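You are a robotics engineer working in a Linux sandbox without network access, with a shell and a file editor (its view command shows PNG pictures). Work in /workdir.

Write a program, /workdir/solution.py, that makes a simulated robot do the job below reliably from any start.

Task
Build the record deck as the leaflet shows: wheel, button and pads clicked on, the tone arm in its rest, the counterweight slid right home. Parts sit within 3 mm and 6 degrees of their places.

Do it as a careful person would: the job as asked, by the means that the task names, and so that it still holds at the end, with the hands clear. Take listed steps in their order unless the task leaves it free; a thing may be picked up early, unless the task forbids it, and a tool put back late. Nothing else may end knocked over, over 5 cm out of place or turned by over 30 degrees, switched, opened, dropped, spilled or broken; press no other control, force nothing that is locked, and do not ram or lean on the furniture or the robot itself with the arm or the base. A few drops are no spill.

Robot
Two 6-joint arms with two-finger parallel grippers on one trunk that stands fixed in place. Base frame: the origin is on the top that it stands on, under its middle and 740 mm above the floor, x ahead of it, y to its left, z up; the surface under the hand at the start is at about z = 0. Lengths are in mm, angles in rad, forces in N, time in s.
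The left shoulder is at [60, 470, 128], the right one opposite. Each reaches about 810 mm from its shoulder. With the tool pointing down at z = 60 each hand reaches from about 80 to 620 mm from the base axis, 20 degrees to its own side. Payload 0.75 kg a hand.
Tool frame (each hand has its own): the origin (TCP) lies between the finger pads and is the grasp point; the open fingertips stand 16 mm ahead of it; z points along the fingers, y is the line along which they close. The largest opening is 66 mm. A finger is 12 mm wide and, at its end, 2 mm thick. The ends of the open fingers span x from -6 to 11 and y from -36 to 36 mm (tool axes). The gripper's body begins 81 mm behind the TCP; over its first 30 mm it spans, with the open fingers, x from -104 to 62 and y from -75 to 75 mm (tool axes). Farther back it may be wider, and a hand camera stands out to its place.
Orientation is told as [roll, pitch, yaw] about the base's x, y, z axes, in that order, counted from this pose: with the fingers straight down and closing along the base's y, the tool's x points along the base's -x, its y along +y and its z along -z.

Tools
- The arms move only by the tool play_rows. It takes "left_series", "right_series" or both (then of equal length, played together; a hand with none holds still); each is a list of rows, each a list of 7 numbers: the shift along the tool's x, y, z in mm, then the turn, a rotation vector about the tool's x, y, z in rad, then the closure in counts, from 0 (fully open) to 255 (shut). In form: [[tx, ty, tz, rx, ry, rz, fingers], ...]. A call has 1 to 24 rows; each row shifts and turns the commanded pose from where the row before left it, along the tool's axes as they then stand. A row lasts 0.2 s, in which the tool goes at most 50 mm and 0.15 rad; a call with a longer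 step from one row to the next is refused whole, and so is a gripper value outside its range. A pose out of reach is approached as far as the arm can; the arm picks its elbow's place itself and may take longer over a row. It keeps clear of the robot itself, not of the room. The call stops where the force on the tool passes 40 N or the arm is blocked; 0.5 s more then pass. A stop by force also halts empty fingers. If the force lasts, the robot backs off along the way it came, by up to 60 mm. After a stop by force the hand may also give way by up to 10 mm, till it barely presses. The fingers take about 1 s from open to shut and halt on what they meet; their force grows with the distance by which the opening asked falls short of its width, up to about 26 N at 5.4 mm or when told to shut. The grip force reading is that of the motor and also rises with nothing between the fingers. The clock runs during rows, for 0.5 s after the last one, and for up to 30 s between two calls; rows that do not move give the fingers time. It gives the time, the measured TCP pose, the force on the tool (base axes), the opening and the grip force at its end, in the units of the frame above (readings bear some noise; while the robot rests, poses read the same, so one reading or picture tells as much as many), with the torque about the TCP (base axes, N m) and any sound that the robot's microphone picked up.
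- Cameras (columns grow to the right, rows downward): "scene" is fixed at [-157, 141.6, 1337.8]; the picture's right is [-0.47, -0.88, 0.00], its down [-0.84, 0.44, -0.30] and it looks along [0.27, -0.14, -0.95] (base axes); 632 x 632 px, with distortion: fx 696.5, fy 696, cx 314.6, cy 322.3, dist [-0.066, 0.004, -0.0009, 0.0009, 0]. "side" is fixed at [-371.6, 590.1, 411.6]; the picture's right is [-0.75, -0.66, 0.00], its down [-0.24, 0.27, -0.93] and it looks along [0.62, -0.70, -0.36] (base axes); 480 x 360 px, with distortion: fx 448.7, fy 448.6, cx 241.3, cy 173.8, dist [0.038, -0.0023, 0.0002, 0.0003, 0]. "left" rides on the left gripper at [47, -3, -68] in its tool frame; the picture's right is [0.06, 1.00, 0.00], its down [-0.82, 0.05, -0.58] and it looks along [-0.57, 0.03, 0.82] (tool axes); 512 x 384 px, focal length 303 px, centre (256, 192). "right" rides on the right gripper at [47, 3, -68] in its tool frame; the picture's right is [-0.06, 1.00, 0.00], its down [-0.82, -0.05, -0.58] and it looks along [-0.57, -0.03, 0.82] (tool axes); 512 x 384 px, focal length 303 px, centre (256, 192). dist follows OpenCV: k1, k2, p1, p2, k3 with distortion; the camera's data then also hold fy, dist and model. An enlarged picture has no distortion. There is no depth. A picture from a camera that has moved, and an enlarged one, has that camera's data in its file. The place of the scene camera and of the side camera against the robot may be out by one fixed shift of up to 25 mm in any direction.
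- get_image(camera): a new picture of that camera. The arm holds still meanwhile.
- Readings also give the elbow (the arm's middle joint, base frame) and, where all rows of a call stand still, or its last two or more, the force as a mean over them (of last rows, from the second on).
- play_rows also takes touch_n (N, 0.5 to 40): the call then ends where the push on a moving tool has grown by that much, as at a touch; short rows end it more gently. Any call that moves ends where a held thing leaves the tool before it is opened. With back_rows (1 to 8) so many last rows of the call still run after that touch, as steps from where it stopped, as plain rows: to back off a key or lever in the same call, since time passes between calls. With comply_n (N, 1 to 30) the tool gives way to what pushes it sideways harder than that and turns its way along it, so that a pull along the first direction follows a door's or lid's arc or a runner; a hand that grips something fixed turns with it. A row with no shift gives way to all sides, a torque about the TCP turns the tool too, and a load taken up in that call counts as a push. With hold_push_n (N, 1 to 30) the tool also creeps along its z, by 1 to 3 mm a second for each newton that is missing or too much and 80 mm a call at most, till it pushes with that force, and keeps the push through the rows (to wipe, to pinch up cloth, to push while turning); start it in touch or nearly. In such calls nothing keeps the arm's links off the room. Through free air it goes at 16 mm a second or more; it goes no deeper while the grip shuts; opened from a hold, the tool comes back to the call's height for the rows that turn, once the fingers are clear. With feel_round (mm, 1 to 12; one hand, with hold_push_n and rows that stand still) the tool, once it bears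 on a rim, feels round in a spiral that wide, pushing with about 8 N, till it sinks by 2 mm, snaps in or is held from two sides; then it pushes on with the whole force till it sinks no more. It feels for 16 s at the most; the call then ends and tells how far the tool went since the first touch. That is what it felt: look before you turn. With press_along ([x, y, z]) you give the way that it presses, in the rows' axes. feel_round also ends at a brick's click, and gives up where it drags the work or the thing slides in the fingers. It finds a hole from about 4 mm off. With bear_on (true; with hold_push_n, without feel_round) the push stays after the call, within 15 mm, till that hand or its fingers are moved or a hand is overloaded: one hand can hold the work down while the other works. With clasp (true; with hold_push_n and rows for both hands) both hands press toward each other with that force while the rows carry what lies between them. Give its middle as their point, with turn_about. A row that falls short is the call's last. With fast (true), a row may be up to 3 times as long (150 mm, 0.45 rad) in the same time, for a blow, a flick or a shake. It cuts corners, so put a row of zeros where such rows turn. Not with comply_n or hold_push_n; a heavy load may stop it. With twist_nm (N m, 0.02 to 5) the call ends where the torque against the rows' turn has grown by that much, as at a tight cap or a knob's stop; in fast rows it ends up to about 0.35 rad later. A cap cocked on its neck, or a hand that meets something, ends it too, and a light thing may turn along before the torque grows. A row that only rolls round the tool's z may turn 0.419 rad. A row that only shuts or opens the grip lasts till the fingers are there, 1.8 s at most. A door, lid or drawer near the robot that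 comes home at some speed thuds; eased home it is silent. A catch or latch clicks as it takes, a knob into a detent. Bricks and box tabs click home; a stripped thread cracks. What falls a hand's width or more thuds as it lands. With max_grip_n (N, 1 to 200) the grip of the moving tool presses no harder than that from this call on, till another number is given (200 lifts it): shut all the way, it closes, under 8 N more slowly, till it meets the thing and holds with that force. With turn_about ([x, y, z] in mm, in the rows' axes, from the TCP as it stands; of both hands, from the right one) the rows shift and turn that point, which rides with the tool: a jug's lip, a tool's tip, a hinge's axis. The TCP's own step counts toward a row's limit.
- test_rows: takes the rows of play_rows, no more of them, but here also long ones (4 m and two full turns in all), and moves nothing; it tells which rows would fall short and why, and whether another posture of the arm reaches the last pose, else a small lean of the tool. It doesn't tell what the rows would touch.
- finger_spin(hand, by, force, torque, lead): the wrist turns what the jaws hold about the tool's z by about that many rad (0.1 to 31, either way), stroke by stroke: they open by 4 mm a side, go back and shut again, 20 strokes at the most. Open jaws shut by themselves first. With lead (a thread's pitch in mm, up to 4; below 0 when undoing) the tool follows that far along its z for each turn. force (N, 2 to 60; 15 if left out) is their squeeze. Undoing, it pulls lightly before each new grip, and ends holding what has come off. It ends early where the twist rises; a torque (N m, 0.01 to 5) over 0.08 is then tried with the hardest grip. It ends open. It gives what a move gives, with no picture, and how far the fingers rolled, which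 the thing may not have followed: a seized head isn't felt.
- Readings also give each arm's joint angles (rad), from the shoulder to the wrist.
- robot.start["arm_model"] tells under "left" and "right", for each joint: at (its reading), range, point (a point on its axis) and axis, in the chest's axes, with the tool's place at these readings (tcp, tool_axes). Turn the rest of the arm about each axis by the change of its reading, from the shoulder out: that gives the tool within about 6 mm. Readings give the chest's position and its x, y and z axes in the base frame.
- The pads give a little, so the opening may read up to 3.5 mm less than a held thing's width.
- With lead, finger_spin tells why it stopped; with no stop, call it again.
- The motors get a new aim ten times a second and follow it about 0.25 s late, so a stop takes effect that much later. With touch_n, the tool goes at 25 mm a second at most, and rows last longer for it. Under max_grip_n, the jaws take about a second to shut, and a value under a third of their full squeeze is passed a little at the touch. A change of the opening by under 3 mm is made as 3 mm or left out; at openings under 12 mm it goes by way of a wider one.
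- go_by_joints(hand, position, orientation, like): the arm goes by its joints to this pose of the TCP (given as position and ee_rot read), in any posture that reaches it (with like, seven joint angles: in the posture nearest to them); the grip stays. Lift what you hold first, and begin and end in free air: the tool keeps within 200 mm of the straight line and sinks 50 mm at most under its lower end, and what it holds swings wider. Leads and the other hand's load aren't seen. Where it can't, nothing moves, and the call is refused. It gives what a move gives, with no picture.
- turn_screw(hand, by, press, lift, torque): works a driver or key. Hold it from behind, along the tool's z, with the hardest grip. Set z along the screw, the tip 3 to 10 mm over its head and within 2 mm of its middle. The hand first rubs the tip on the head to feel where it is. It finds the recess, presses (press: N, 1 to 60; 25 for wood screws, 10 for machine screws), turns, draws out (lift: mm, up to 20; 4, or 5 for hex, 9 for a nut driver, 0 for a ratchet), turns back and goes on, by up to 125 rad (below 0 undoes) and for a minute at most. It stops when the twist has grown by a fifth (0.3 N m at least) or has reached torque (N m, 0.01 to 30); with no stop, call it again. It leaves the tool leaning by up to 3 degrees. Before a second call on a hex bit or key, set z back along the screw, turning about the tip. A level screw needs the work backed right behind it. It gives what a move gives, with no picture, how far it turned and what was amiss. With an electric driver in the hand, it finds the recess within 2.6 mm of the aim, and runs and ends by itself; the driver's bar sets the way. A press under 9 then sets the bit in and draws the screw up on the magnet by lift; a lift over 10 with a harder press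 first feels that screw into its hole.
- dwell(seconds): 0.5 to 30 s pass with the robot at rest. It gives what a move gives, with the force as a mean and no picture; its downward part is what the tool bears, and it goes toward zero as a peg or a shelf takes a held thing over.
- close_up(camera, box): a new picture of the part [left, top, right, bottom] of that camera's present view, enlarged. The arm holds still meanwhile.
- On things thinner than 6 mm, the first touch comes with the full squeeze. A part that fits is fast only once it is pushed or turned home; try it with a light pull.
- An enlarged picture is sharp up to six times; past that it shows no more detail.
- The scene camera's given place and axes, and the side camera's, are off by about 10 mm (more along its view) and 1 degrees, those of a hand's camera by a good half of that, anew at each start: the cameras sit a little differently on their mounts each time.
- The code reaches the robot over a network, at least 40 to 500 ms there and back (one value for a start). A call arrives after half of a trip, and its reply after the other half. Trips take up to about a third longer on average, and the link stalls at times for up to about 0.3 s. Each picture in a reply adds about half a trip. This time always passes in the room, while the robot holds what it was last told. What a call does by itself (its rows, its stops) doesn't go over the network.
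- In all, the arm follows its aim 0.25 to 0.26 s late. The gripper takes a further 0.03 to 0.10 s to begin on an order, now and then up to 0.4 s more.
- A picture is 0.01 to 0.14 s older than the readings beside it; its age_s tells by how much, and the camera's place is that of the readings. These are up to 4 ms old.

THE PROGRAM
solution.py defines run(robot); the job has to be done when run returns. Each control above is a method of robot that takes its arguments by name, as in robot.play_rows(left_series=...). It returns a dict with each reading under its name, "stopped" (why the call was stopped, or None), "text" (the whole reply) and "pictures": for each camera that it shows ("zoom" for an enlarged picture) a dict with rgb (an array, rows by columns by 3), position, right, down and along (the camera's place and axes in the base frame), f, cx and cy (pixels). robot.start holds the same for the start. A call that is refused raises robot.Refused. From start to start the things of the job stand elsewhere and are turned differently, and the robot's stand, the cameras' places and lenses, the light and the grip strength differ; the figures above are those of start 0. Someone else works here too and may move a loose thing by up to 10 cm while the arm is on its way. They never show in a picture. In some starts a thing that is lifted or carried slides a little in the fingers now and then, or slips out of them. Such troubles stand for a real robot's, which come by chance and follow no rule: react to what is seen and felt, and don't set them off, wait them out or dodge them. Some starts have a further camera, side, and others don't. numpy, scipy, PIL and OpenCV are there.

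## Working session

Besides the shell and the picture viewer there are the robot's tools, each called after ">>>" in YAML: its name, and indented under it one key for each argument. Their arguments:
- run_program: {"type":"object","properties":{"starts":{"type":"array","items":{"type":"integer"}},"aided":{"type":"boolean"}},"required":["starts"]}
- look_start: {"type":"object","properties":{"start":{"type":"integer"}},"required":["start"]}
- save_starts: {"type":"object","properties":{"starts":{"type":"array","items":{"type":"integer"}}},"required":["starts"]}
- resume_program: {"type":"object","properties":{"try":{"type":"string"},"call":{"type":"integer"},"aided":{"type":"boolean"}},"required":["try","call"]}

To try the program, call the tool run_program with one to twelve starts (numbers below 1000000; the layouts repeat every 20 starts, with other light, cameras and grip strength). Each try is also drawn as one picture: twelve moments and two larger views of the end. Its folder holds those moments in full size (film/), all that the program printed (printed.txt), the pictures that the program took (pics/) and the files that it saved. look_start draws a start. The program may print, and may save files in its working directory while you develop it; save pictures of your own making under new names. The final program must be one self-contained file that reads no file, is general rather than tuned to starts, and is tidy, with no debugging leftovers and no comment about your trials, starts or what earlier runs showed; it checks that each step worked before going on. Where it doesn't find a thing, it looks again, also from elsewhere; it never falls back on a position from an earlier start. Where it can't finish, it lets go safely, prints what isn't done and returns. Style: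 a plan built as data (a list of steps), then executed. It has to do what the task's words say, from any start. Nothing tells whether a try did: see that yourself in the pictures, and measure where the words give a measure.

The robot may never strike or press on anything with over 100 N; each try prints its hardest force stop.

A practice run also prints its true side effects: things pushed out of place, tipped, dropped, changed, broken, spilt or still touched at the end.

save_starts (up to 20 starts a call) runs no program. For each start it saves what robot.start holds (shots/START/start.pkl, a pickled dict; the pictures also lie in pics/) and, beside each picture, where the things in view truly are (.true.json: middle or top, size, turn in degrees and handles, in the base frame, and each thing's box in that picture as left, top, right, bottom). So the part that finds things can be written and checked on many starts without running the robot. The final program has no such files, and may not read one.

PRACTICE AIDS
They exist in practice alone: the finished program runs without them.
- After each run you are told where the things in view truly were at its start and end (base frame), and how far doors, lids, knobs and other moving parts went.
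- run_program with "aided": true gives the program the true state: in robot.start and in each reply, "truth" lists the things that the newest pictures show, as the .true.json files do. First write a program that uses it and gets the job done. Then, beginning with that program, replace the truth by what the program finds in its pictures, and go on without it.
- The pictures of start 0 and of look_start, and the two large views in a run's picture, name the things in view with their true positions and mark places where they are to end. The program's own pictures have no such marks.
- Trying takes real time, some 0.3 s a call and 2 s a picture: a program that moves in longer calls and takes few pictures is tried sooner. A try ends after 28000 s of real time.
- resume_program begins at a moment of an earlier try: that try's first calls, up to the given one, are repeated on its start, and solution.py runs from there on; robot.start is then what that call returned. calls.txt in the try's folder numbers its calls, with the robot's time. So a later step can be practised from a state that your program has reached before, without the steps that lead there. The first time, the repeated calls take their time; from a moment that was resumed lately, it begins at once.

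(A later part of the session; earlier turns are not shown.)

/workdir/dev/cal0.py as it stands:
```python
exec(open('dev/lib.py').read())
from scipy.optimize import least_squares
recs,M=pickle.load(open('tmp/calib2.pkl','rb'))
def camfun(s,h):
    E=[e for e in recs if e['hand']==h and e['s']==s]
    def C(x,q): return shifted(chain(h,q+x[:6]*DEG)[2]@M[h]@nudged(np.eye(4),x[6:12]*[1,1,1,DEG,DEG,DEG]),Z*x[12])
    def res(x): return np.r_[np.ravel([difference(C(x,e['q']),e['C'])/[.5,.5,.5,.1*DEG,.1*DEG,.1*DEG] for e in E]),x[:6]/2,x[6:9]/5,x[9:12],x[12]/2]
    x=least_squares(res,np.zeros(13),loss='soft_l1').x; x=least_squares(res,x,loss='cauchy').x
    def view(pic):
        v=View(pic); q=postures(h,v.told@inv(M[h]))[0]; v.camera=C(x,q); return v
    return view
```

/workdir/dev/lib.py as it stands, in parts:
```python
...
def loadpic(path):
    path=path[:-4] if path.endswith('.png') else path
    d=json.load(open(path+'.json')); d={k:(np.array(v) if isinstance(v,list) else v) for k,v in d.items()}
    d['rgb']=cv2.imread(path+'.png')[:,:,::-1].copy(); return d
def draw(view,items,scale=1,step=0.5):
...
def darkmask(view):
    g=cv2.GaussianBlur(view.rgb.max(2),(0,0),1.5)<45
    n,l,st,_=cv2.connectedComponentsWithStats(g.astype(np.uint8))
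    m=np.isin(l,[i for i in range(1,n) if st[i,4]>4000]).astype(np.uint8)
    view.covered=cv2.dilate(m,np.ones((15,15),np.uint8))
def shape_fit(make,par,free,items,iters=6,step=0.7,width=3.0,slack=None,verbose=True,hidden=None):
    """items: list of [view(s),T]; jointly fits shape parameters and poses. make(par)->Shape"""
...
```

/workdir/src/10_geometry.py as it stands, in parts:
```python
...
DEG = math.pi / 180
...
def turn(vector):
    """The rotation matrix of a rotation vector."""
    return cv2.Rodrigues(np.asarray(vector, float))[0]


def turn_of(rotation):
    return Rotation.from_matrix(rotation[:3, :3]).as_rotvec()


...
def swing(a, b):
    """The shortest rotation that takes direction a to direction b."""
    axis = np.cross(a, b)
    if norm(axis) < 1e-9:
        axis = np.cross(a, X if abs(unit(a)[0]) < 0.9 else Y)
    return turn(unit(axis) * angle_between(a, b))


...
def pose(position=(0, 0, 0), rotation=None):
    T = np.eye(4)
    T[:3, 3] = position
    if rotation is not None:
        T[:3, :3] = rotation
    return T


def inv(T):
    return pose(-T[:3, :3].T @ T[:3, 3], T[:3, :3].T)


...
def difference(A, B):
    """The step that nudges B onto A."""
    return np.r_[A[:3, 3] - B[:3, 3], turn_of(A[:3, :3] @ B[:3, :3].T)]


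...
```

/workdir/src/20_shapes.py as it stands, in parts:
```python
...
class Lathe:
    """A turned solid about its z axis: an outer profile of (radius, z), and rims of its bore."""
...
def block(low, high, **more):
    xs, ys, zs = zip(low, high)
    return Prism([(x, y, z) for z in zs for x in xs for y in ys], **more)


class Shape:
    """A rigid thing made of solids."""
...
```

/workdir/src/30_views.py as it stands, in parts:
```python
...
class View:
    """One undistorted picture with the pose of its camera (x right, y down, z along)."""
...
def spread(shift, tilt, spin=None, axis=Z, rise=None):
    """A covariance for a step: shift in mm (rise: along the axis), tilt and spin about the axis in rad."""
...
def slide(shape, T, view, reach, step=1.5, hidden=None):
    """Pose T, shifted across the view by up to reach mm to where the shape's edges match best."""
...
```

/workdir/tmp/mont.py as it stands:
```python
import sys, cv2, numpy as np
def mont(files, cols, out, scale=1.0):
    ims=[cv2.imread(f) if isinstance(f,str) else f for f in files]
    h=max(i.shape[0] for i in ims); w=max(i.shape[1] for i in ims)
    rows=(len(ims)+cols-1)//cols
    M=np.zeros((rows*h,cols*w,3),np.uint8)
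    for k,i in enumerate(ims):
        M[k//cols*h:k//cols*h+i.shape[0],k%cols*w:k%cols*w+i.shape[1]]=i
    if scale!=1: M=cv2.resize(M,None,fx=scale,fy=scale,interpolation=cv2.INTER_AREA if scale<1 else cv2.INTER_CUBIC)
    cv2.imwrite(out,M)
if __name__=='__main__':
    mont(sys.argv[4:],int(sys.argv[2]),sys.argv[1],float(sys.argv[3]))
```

View /workdir/tmp/m1.png

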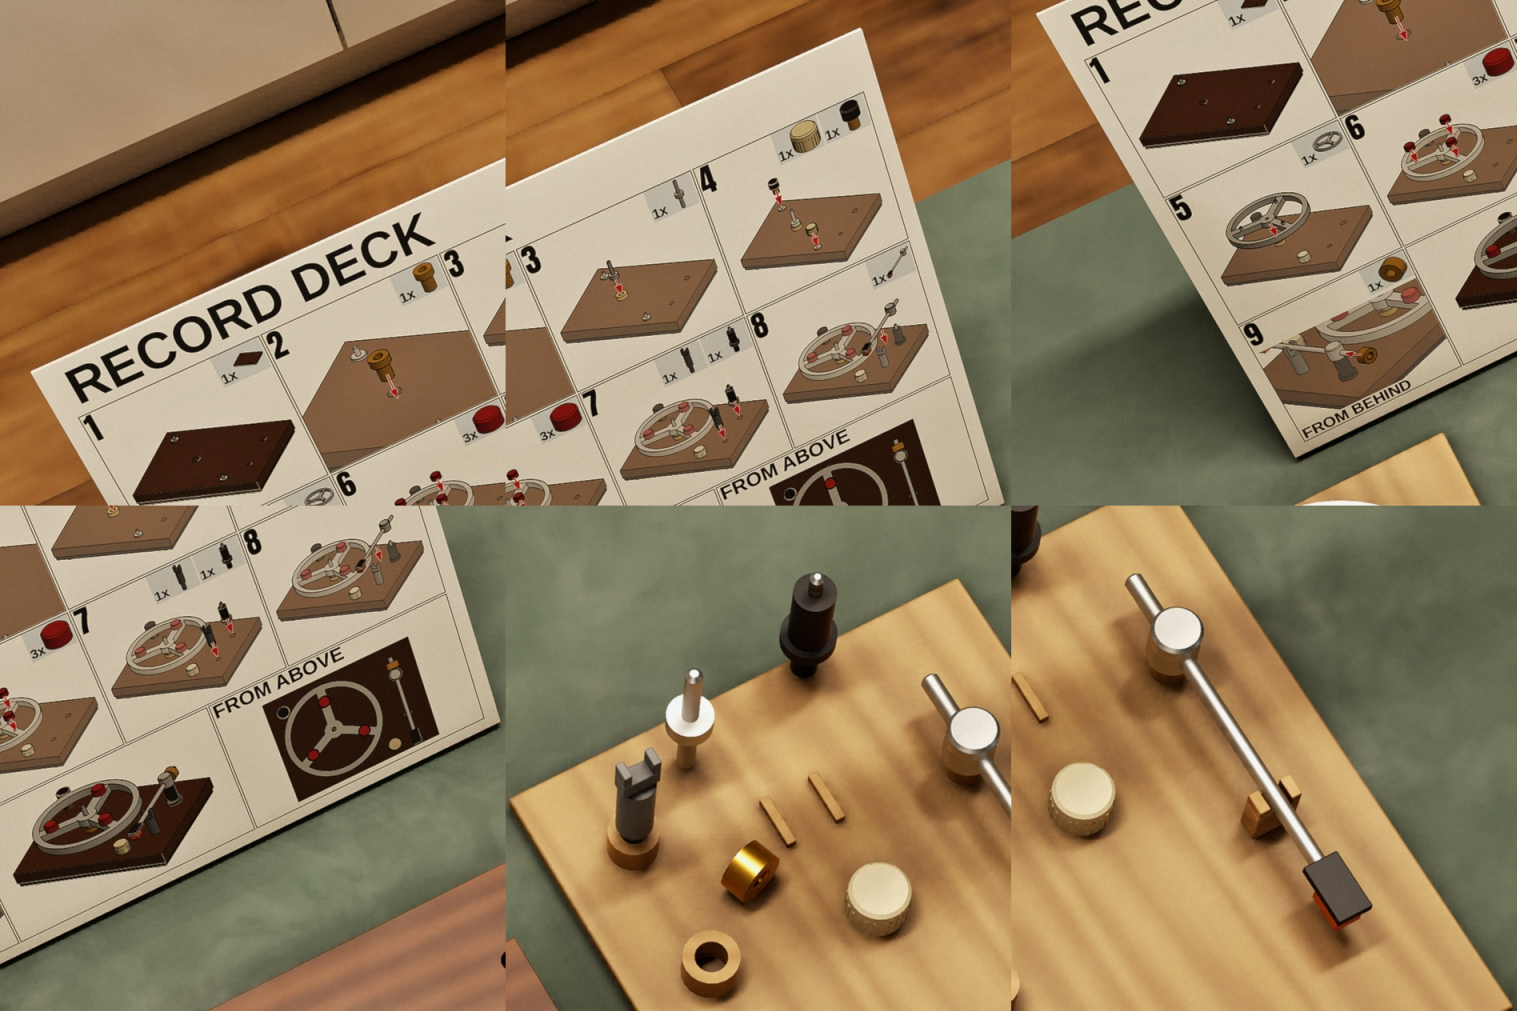

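```bash
cd /workdir && cat > dev/parts2.py <<'EOF'
exec(open('dev/cal0.py').read())
R_,L_=camfun(0,'right'),camfun(0,'left')
Zs=sorted(glob.glob('runs/004*/pics/*zoom.png'))
V=[(R_ if i<10 else L_)(loadpic(f)) for i,f in enumerate(Zs)]
W=[R_(loadpic('runs/004_start0/pics/%03d_right.png'%i)) for i in (27,30)]+[L_(loadpic('runs/004_start0/pics/%03d_left.png'%i)) for i in (38,41)]
for w in W: darkmask(w)
S=[View(loadpic(f)) for f in sorted(glob.glob('runs/002*/pics/*zoom.png'))]
def cyl(*secs,z=0,c0=0,c1=0,**kw):
    pr=[]
    for r,z1 in secs: pr+=[(r,z),(r,z1)]; z=z1
    if c0: r,z=pr[0]; pr[:1]=[(r-c0,z),(r,z+c0)]
    if c1: r,z=pr[-1]; pr[-1:]=[(r,z-c1),(r-c1,z)]
    return Lathe(pr,**kw)
def arm(p):
    return Shape(cyl((p['hr'],p['hh']),c1=p['hc']),
      cyl((p['sr'],p['sl']),c1=p['sc'],place=pose((0,0,p['sz']),swing(Z,X))),
      cyl((p['tr'],-p['x1']+2),place=pose((0,0,p['tz']),swing(Z,-X))),
      block((p['x0'],-p['w'],p['z0']),(p['x1'],p['w'],p['z1'])),
      block((p['cx0'],-p['cw'],p['cz']),(p['cx1'],p['cw'],p['z0'])))
par=dict(hr=11,hh=22,hc=1.5,sr=4,sl=34,sc=1,sz=10,tr=3.5,tz=10,x0=-142,x1=-118,w=8,z0=7,z1=12,cx0=-139,cx1=-123,cw=5,cz=-1)
T=pose((360,-375,20))
if __name__=='__main__':
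    its=[[v,T.copy(),spread(1.5,.003,.01,rise=1)] for v in (V[7],V[8],W[0],W[1])]
    for i in (5,): 
        T2,s,_=fit(arm(par),slide(arm(par),T,S[i],30),[S[i]],spread(5,.02),3); its.append([S[i],T2,spread(5,.02)])
    par=shape_fit(arm,par,list(par),its,iters=9,step=.5,width=10)
    par=shape_fit(arm,par,list(par),its,iters=9,step=.5,width=4)
    print([i[1][:3,3] for i in its])
    mont([cv2.resize(draw(i[0],[(arm(par),i[1])],2,.5),(1024,768)) for i in its[:2]+its[3:]],2,'tmp/m1.png')
EOF
python3 dev/parts2.py
```

```text
rms px 1.025 hr=10.52(0.02) hh=19.51(0.07) hc=0.13(0.02) sr=2.39(0.02) sl=35.13(0.23) sc=0.28(0.24) sz=6.58(0.06) tr=1.93(0.01) tz=7.37(0.06) x0=-144.46(0.25) x1=-116.25(0.22) w=8.11(0.03) z0=9.41(0.09) z1=12.80(0.08) cx0=-141.92(0.25) cx1=-123.71(0.23) cw=3.99(0.08) cz=-3.82(0.12)
rms px 0.51 hr=10.70(0.03) hh=18.66(0.05) hc=0.02(0.03) sr=2.31(0.02) sl=34.76(0.23) sc=0.29(0.24) sz=5.87(0.06) tr=1.90(0.01) tz=6.23(0.06) x0=-144.75(0.23) x1=-116.71(0.20) w=7.79(0.03) z0=8.48(0.09) z1=12.21(0.08) cx0=-142.78(0.23) cx1=-124.74(0.22) cw=5.83(0.08) cz=-2.70(0.12)
[array([ 356.661, -382.249,   27.735]), array([ 361.791, -376.96 ,   25.3  ]), array([ 361.597, -375.631,   23.968]), array([ 361.709, -371.731,   23.97 ]), array([ 391.703, -388.697,  -12.902])]
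```

View /workdir/tmp/m1.png

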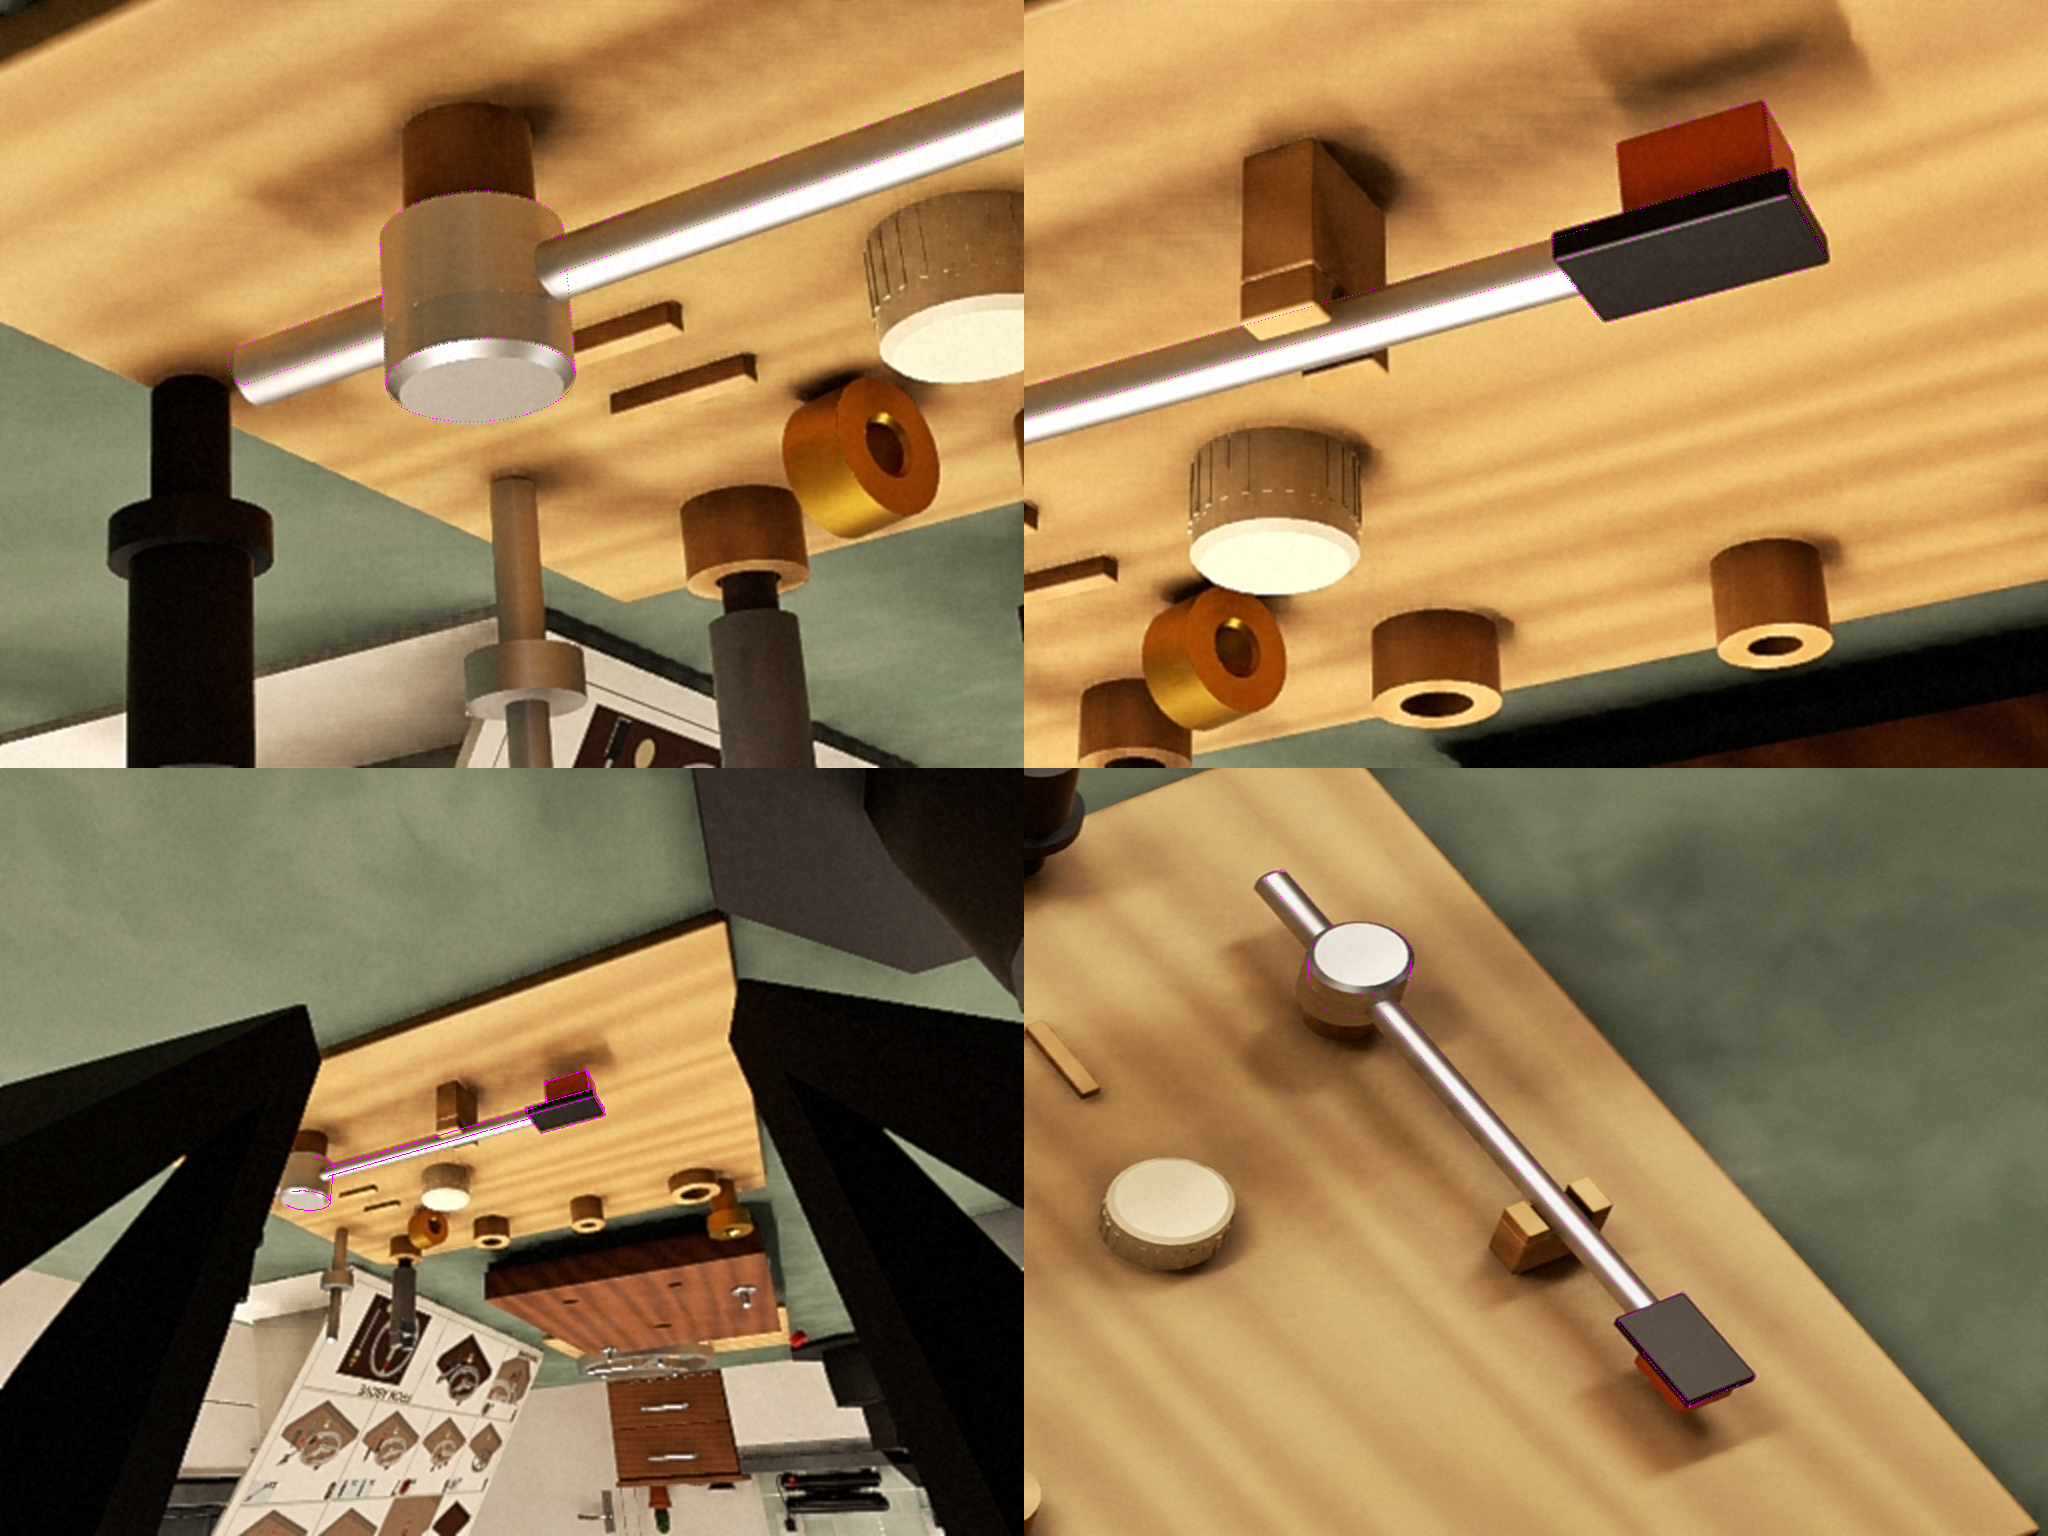

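```bash
cd /workdir && python3 - <<'EOF'
s=open('dev/parts2.py').read()
s=s[:s.index("if __name__")]
s+='''
par.update(hc=2,hh=22,x0=-142,x1=-114.5,z0=10,z1=14,cx0=-140,cx1=-122,cw=5,cz=-1,sz=10,tz=10)
T=pose((360,-375,21))
its=[[v,T.copy(),spread(1.5,.002,.002,rise=.2)] for v in (V[7],V[8],W[0],W[1])]
for i in its: i[1]=fit(arm(par),i[1],[i[0]],spread(2,.002,.005,rise=.1),2,.5)[0]
par=shape_fit(arm,par,['hh','hc','x0','x1','w','z0','z1','cx0','cx1','cz','sl'],its,iters=9,step=.5,width=5)
par=shape_fit(arm,par,list(par),its,iters=6,step=.5,width=2)
print([i[1][:3,3] for i in its])
ims=[draw(i[0],[(arm(par),i[1])],1.5,.5) for i in its[:2]]
def platter(p):
    so=[cyl((p['R'],p['h']),rims=[(p['Ri'],0),(p['Ri'],p['h'])],bore=p['Ri']-.05),cyl((p['hr'],p['hh']),rims=[(p['b'],p['hh'])],bore=p['b']-.05)]
    for k in range(3):
        A=pose(rotation=turn(Z*k*120*DEG))
        so+=[block((p['hr']-3,-p['w'],0),(p['Ri']+2,p['w'],p['h']),place=A),cyl((p['pr'],p['ph']),z=p['h'],c1=p['pc'],place=A@pose((p['pd'],0,0)))]
    return Shape(*so)
par=dict(R=88,Ri=78,h=14,hr=15,hh=14,b=3.7,w=7,pr=3,ph=21,pc=1.2,pd=55)
T=pose((340,250,20))
vs=[V[10],V[11],W[2],W[3]]
its=[[v,fit(platter(par),T,[v],spread(2,.005,.01,rise=.5),4,1)[0],spread(2,.004,.01,rise=.3)] for v in vs]
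par=shape_fit(platter,par,list(par),its,iters=9,step=.8,width=10)
par=shape_fit(platter,par,list(par),its,iters=6,step=.8,width=3)
print([(i[1][:3,3],turn_of(i[1])/DEG) for i in its])
ims+=[draw(i[0],[(platter(par),i[1])],1.5,.5) for i in its[:2]]
mont(ims,2,'tmp/m1.png')
'''
open('dev/parts2.py','w').write(s)
EOF
python3 dev/parts2.py
```

```text
rms px 0.623 hh=22.26(0.04) hc=1.36(0.03) x0=-145.26(0.18) x1=-117.12(0.18) w=7.97(0.05) z0=10.54(0.06) z1=14.19(0.05) cx0=-143.05(0.18) cx1=-124.83(0.19) cz=-1.45(0.07) sl=35.32(0.09)
rms px 0.308 hr=11.28(0.03) hh=21.66(0.07) hc=1.61(0.03) sr=3.80(0.03) sl=35.12(0.30) sc=0.10(0.29) sz=9.00(0.08) tr=3.39(0.01) tz=9.01(0.07) x0=-146.57(0.19) x1=-118.20(0.19) w=8.09(0.05) z0=9.69(0.10) z1=13.15(0.09) cx0=-144.48(0.19) cx1=-126.24(0.20) cw=5.61(0.18) cz=-1.88(0.16)
[array([ 362.211, -373.553,   21.18 ]), array([ 364.004, -372.685,   21.365]), array([ 363.286, -372.484,   20.645]), array([ 363.554, -371.986,   21.033])]
rms px 1.244 R=87.03(0.09) Ri=75.09(0.07) h=14.12(0.02) hr=17.27(0.03) hh=14.70(0.03) b=2.86(0.07) w=7.42(0.02) pr=2.08(0.03) ph=20.72(0.05) pc=0.66(0.05) pd=55.65(0.07)
rms px 0.496 R=88.03(0.09) Ri=76.45(0.08) h=13.62(0.02) hr=17.05(0.03) hh=14.00(0.03) b=3.48(0.06) w=7.48(0.02) pr=2.68(0.03) ph=20.63(0.06) pc=0.63(0.05) pd=56.00(0.07)
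[(array([341.412, 249.11 ,  18.624]), array([-0.3  , -0.01 ,  0.089])), (array([341.751, 249.231,  17.961]), array([-0.607, -0.096, -0.033])), (array([341.697, 247.936,  17.788]), array([-0.399, -0.329, -0.143])), (array([341.563, 249.293,  18.337]), array([-0.347,  0.013,  0.19 ]))]
```

View /workdir/tmp/m1.png

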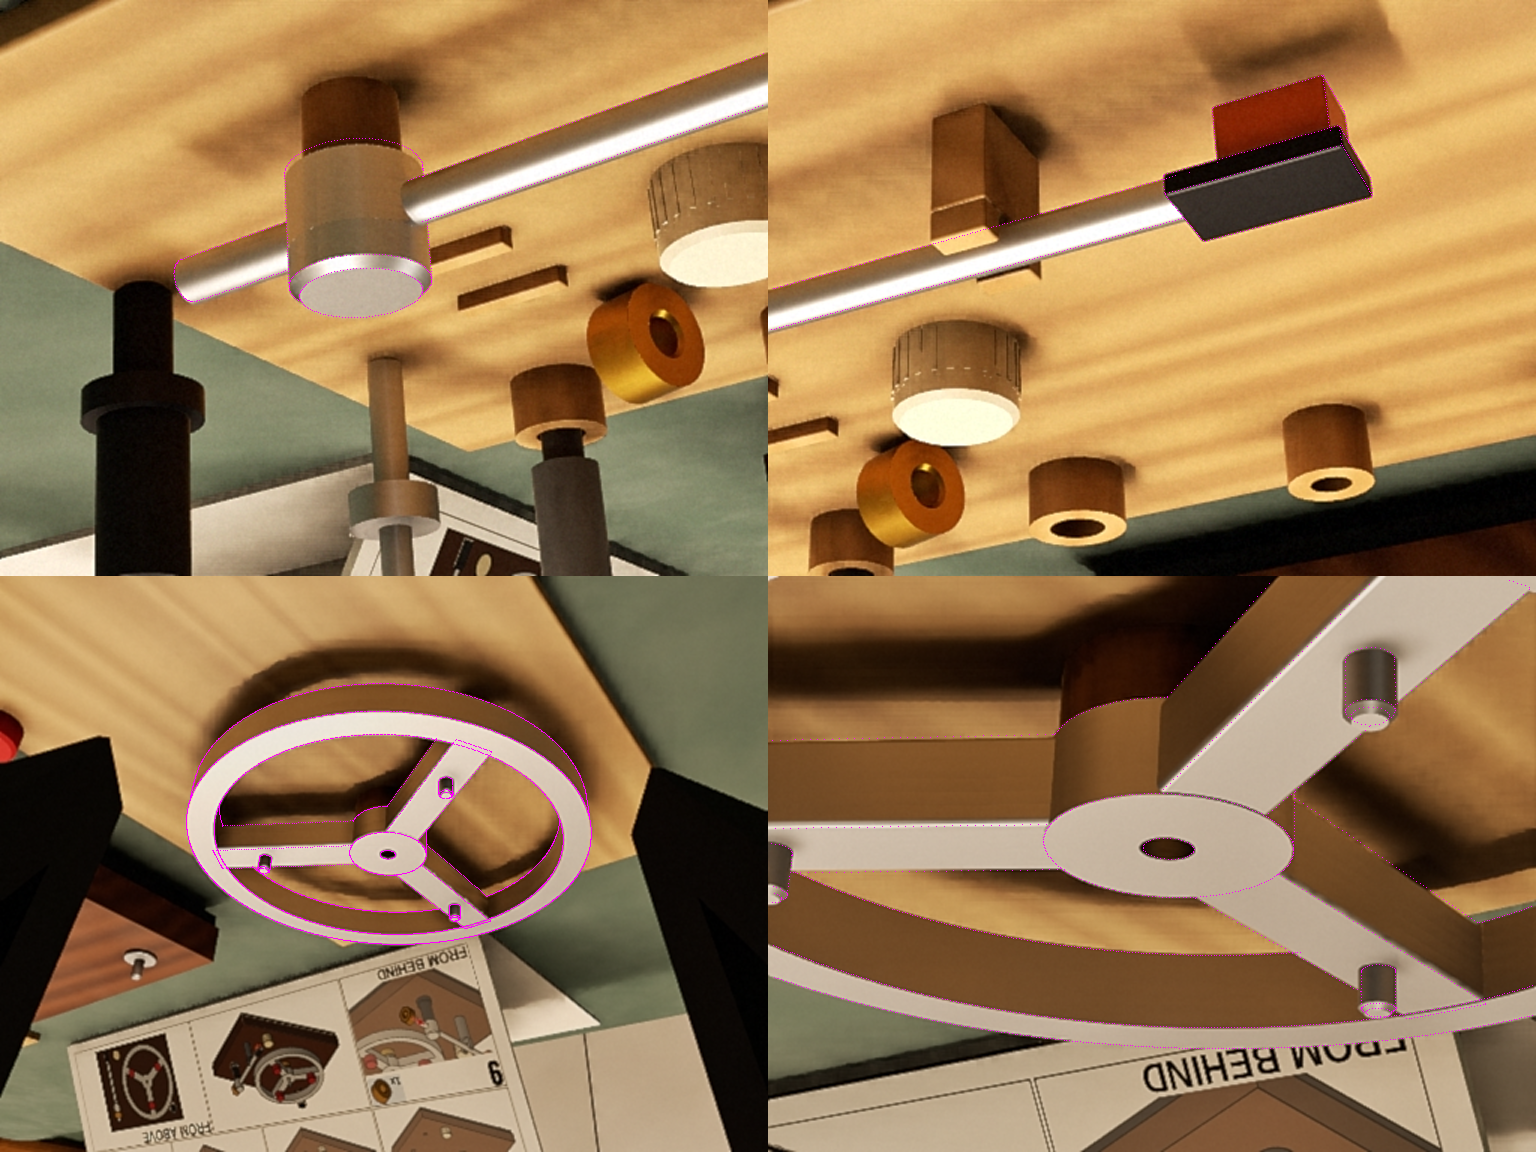

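```bash
cd /workdir
cat dev/finger1.py dev/finger2.py dev/fric1.py; sed -n '/def run/,$p' runs/006_start0/solution.py; ls runs/006_start0 runs/006_start0/pics
```

```text
exec(open('dev/lib.py').read())
class Tip(Prism):
    def outline(self,eye,step):
        P,T=super().outline(eye,step); k=P[:,2]>self.corners[0,2]+0.1; return P[k],T[k]
def make(p):
    S=[]
    for s in (-1,1):
        h=p['w']/2
        S.append(Tip([(p['X0'],s*(h+p['A']),-8),(p['X0o'],s*(h+p['B']),-8),(p['X1'],s*(h+p['A']),-8),(p['X1o'],s*(h+p['B']),-8),(p['x0'],s*(h+p['a']),p['z']),(p['x0'],s*(h+p['b']),p['z']),(p['x1'],s*(h+p['a']),p['z']),(p['x1'],s*(h+p['b']),p['z'])]))
    return Shape(*S)
par=dict(x0=-3,x1=8,a=0.3,b=1.2,z=16,X0=-14,X1=17,A=2,B=12)
recs,M=pickle.load(open('tmp/calib2.pkl','rb'))
cam={'left':[2.069,-3.81,1.336,-0.269,-0.367,-0.592],'right':[-1.042,7.779,-2.058,-0.337,-0.374,-0.131]}
log=pickle.load(open('runs/006_start0/log.pkl','rb'))
items=[]
for h in ('left','right'):
    C=M[h]@nudged(np.eye(4),np.array(cam[h])*[1,1,1,DEG,DEG,DEG]); vs=[]
    for hh,w,pic in log:
        if hh==h and w>5:
            v=View(pic,C); v.extra=dict(w=w); vs.append(v)
    items.append([vs,np.eye(4)])
free=[k for k in par if k!='z']
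par=shape_fit(make,par,['X1','B','X0','A'],items,iters=9,step=.4,width=8,slack=spread(.3,.003))
par=shape_fit(make,par,free,items,iters=12,step=.4,width=3,slack=spread(.3,.003))
for vs,T in items: print(T[:3,3],turn_of(T)/DEG)
ims=[]
for vs,T in items:
    for v in vs[1:]:
        v.rgb=255*(v.rgb/255)**.6
        ims.append(draw(v,[(make({**par,**v.extra}),T)],1,0.2)[40:300])
mont(ims,4,'tmp/m1.png')
exec(open('dev/finger1.py').read().split("free=[")[0])
Zs=sorted(glob.glob('runs/006*/pics/*zoom.png'))[4:]
side=[]
par.update(x0=-2.3,x1=8.8,a=0,b=.8,z=15,X0=-11.5,X1=15.5,A=2,B=11,X0o=-9,X1o=12.5)
for f,(yaw,w) in zip(Zs[1::2],((90,66),(0,66),(0,25),(180,25))):
    v=View(loadpic(f)); v.extra=dict(w=w); T=pose([320,-60,146],turn(Z*yaw*DEG)@TOOL_DOWN)
    sh=make({**par,**v.extra}); T=slide(sh,T,v,20,1.0); T,s,_=fit(sh,T,[v],spread(6,.02),3); print(s,T[:3,3])
    side.append([v,T,spread(4,.02)])
for it in items: it.append(spread(.02,.0005))
allit=items+side
par=shape_fit(make,par,['X1','B','X0','A','X1o'],allit,iters=9,step=.4,width=4)
par=shape_fit(make,par,[k for k in par if k!='X0o'],allit,iters=12,step=.4,width=3)
for vs,T,_ in allit: print(T[:3,3],turn_of(T)/DEG)
ims=[]
for vs,T,_ in allit:
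    for v in (vs[1:3] if isinstance(vs,list) else [vs]):
        v.rgb=255*(v.rgb/255)**.6
        ims.append(draw(v,[(make({**par,**v.extra}),T)],1,0.2)[:300])
mont(ims,4,'tmp/m1.png')
exec(open('dev/calib1.py').read().split("for s in range(3):\n  for h in ('left','right'):\n    E=")[0].replace('print(','(lambda *a:0)('))
for s in range(3):
  for h in ('left','right'):
    E=[e for e in recs if e['hand']==h and e['s']==s]
    d=np.array([e['qc']-e['q'] for e in E]); G=np.array([e['g'] for e in E])
    tau=np.array([(jacobian(h,e['q'])*np.r_[1e-3,1e-3,1e-3,1,1,1][:,None]).T@np.r_[e['r'][h+'_mean force'],e['r'][h+'_wrist_torque']] for e in E])
    print(s,h)
    for j in range(6):
        A=np.c_[tau[:,j],G[:,j],np.ones(len(E))]; x=np.linalg.lstsq(A,d[:,j]/DEG,rcond=None)[0]
        print('  j',j,'deg/Nm, sag deg/Nm, const',x,'res',(d[:,j]/DEG-A@x).std().round(3),'|tau|',np.percentile(abs(tau[:,j]),[10,50,90]),'d',np.percentile(d[:,j]/DEG,[0,25,50,75,100]),'G',G[:,j].min().round(1),G[:,j].max().round(1))
def run(robot):
    D=np.radians; log=[]
    def go(hand,p,R):
        Q=max(postures(hand,pose(p,R)),key=joint_room)
        return robot.go_by_joints(hand=hand,position=list(map(float,p)),orientation=rpy_of(R).tolist(),like=np.insert(Q*joint_signs(hand),2,0).tolist())
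    for hand,y in (('left',330),('right',-330)):
        go(hand,[260,y,200],ry(D(25))@R0)
        for g in (0,90,160,215,255):
            r=robot.play_rows(**{hand+'_series':[[0,0,0,0,0,0,g]]*2})
            print(hand,g,r[hand+'_gripper_width'],r[hand+'_grip_force'],r['clock'])
            log.append((hand,r[hand+'_gripper_width'],robot.get_image(camera=hand)['pictures'][hand]))
            if g in(0,255): 
                log.append((hand,r[hand+'_gripper_width'],robot.close_up(camera=hand,box=[110,60,410,285] if g==0 else [190,90,330,195])['pictures']['zoom']))
        robot.play_rows(**{hand+'_series':[[0,0,0,0,0,0,0]]*2})
    pickle.dump(log,open('log.pkl','wb'))
    R=rz(D(-80))@ry(-D(50))@R0
    go('left',[290,250,200],R)
    for yaw,g in ((90,0),(0,0),(0,160),(180,160)):
        go('right',[320,-60,150],rz(D(yaw))@R0)
        robot.play_rows(right_series=[[0,0,0,0,0,0,g]]*2)
        pic=robot.get_image(camera='left')['pictures']['left']
        u,v=proj(pic,[320,-60,215])[0]
        robot.close_up(camera='left',box=[u-128,v-96,u+128,v+96])
        u,v=proj(pic,[320,-60,165])[0]
        robot.close_up(camera='left',box=[u-52,v-39,u+52,v+39])
runs/006_start0:
calls.txt
film
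film.png
log.pkl
pics
printed.txt
solution.py

runs/006_start0/pics:
000_left.json
000_left.png
000_right.json
000_right.png
000_scene.json
000_scene.png
000_side.json
000_side.png
003_left.json
003_left.png
004_zoom.json
004_zoom.png
006_left.json
006_left.png
009_left.json
009_left.png
011_left.json
011_left.png
013_left.json
013_left.png
014_zoom.json
014_zoom.png
019_right.json
019_right.png
020_zoom.json
020_zoom.png
022_right.json
022_right.png
024_right.json
024_right.png
027_right.json
027_right.png
029_right.json
029_right.png
030_zoom.json
030_zoom.png
036_left.json
036_left.png
037_zoom.json
037_zoom.png
038_zoom.json
038_zoom.png
042_left.json
042_left.png
043_zoom.json
043_zoom.png
044_zoom.json
044_zoom.png
047_left.json
047_left.png
048_zoom.json
048_zoom.png
049_zoom.json
049_zoom.png
053_left.json
053_left.png
054_zoom.json
054_zoom.png
055_zoom.json
055_zoom.png
```

```bash
cd /workdir && cat > src/50_parts.py <<'EOF'
# ---------------------------------------------------------------- the kit and the gripper

def turned(*sections, start=0.0, low=0.0, high=0.0, **more):
    """A stack of cylinders, each given as (radius, top z), with chamfers at its low and high end."""
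    profile = []
    for radius, top in sections:
        profile += [(radius, start), (radius, top)]
        start = top
    if low:
        r, z = profile[0]
        profile[:1] = [(r - low, z), (r, z + low)]
    if high:
        r, z = profile[-1]
        profile[-1:] = [(r, z - high), (r - high, z)]
    return Lathe(profile, **more)


def ring(radius, x, y):
    return Lathe([(radius, 0)] * 2, place=pose((x, y, 0)))


BEARING_AT, PILLAR_AT, REST_AT = (0, 35), (45, -95), (-35, -95)
WHEEL_AT, BUTTON_AT = (71.6, 106.7), (-79.15, -56)
DECK_HEIGHT = 38.0
THIRDS = [pose(rotation=turn(Z * k * 120 * DEG)) for k in range(3)]

PLINTH = Shape(block((-100, -135, -22), (100, 135, 0), paint="walnut"),
               ring(8.04, *BEARING_AT), ring(6.1, *PILLAR_AT), ring(5.14, *REST_AT),
               *[turned((9, 2.6), (3, 14), high=1.2, place=pose((*at, 0))) for at in (WHEEL_AT, BUTTON_AT)])
BEARING = Shape(turned((7.85, 22), (11.8, 31), low=0.8, rims=[(5.35, 31), (4.2, 29.8), (4.2, 0)], bore=4.1, paint="brass"))
SPINDLE = Shape(turned((4, 31.5), (10, 39.5), (3.5, 73), low=0.8, high=1.7, paint="steel"))
WHEEL = Shape(turned((7, 16), rims=[(3.2, 0)], paint="brass"), turned((11.5, 30), start=16, high=0.8, paint="black"))
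BUTTON = Shape(turned((13, 17), high=1.5, rims=[(3.2, 0)], paint="cream"))
PLATTER = Shape(turned((88, 13.7), rims=[(76.3, 0), (76.3, 13.7)], bore=76.25, paint="steel"),
                turned((17, 14), rims=[(3.6, 14)], bore=3.55, paint="steel"),
                *[block((14, -7.5, 0), (77, 7.5, 13.7), place=third, paint="steel") for third in THIRDS],
                *[turned((3, 20.7), start=13.7, high=1, place=third @ pose((56, 0, 0))) for third in THIRDS])
PAD = Shape(turned((11, 12), high=1.5, rims=[(3.2, 0)], paint="red"))
REST = Shape(turned((5, 20.5), (8, 56), low=0.8, paint="grey"), block((-4, -8.45, 56), (4, 8.45, 64), paint="grey"),
             block((-4, -8.45, 64), (4, -5, 72), paint="grey"), block((-4, 5, 64), (4, 8.45, 72), paint="grey"))
PILLAR = Shape(turned((5.9, 22), (12, 28), (9, 60), low=0.8, paint="black"), turned((3, 72), start=60, high=1.5))
TONE_ARM = Shape(turned((11, 21.5), high=1.6, paint="steel"),
                 turned((3.8, 34), start=9, place=pose((0, 0, 9), swing(Z, X)), paint="steel"),
                 turned((3.3, 116), start=9, place=pose((0, 0, 9), swing(Z, -X)), paint="steel"),
                 block((-142, -8, 9.5), (-114.5, 8, 13), paint="black"), block((-140, -5, -1.5), (-122, 5, 9.5)))
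WEIGHT = Shape(turned((11.2, 12), rims=[(5.3, 0), (4.2, 1.1), (5.3, 12), (4.2, 10.9)], bore=4.1, paint="brass"))


class FingerEnd(Prism):
    """The last stretch of a finger, whose upper border is no edge."""

    def outline(self, eye, step):
        points, tangents = super().outline(eye, step)
        real = points[:, 2] > self.corners[0, 2] + 0.1
        return points[real], tangents[real]


def finger_pair(kind, opening, upper, lower):
    """Two mirrored prisms between sections given as (z, inner x from, to, inner y, outer x from, to, outer y)."""
    return [kind([(x, side * (opening / 2 + y), z) for z, x0, x1, inner, u0, u1, outer in (upper, lower)
                  for x, y in ((x0, inner), (u0, outer), (x1, inner), (u1, outer))]) for side in (-1, 1)]


FINGER_TIP = (14.8, -1.5, 8.9, 0, -1.5, 8.9, 0.5)
FINGER_WAIST = (-8, -10.5, 16, 2.6, -9, 13.6, 10.3)
FINGER_ROOT = (-52, -29, 30, 6, -25, 26, 28)


def finger_ends(opening):
    return Shape(*finger_pair(FingerEnd, opening, FINGER_WAIST, FINGER_TIP))


def fingers(opening):
    return Shape(*finger_pair(Prism, opening, FINGER_WAIST, FINGER_TIP),
                 *finger_pair(Prism, opening, FINGER_ROOT, FINGER_WAIST))


PALM = Shape(block((-29, -75, -100), (29, 75, -56)), block((-104, -22, -138), (-25, 22, -92)),
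             block((25, -12, -93), (65, 12, -68)), block((-28, -35, -215), (28, 35, -100)))
EOF
cat > dev/t1.py <<'EOF'
exec(open('dev/lib.py').read())
recs,M=pickle.load(open('tmp/calib2.pkl','rb'))
log=pickle.load(open('runs/006_start0/log.pkl','rb'))
ims=[]
for h in ('left','right'):
  for hh,w,pic in log:
    if hh==h and w>5:
        v=View(pic,M[h]); sh=finger_ends(w); t=time.time()
        T=slide(sh,np.eye(4),v,10,0.7); T,s,inf=fit(sh,T,[v],spread(4,.015),2.5,0.5,about=v.eye)
        print(h,w,round(v.f),round(s,2),difference(inv(T)@M[h],M[h])/[1,1,1,DEG,DEG,DEG],np.sqrt(np.diag(np.linalg.inv(inf)))/[1,1,1,DEG,DEG,DEG],time.time()-t)
        v.rgb=255*(v.rgb/255)**.6
        if v.f<400: ims.append(draw(v,[(fingers(w),T)],1,.4))
mont(ims,4,'tmp/m1.png')
EOF
python3 dev/t1.py
```

```text
left 66.0 303 0.83 [1.058 1.46  3.144 0.284 0.522 0.074] [0.367 1.059 0.299 0.494 0.307 0.334] 0.1214447021484375
left 66.0 517 0.74 [ 1.163  1.187  2.921  0.173  0.449 -0.035] [0.316 0.662 0.246 0.311 0.26  0.207] 0.07069158554077148
left 43.0 303 0.69 [-0.4    1.539  1.876  0.353  1.654  0.025] [0.409 1.091 0.374 0.503 0.342 0.429] 0.10155105590820312
left 25.0 303 0.57 [-1.872  1.553  0.271  0.42   2.817 -0.077] [0.465 1.188 0.528 0.476 0.371 0.628] 0.10183858871459961
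left 10.0 303 0.6 [ 2.138  1.532  2.366  0.398 -0.042 -0.043] [0.811 1.338 1.144 0.52  0.49  0.796] 0.10845518112182617
right 66.0 303 0.69 [-2.813 -1.428 -4.135  0.258 -1.607  0.141] [0.458 1.111 0.281 0.561 0.347 0.277] 0.10168218612670898
right 66.0 517 0.62 [-2.347 -2.863 -4.528 -0.425 -1.848 -0.168] [0.322 0.697 0.189 0.351 0.24  0.172] 0.06397104263305664
right 43.0 303 0.83 [-3.626 -0.776 -4.688  0.557 -1.071  0.365] [0.448 1.047 0.333 0.541 0.337 0.329] 0.09453940391540527
right 25.0 303 0.8 [-4.34  -0.941 -5.682  0.461 -0.525  0.365] [0.469 1.182 0.501 0.578 0.338 0.493] 0.09615945816040039
right 10.0 303 0.83 [-5.304 -1.538 -7.097  0.3    0.327 -0.108] [0.699 1.61  1.284 0.675 0.406 0.919] 0.09120488166809082
```

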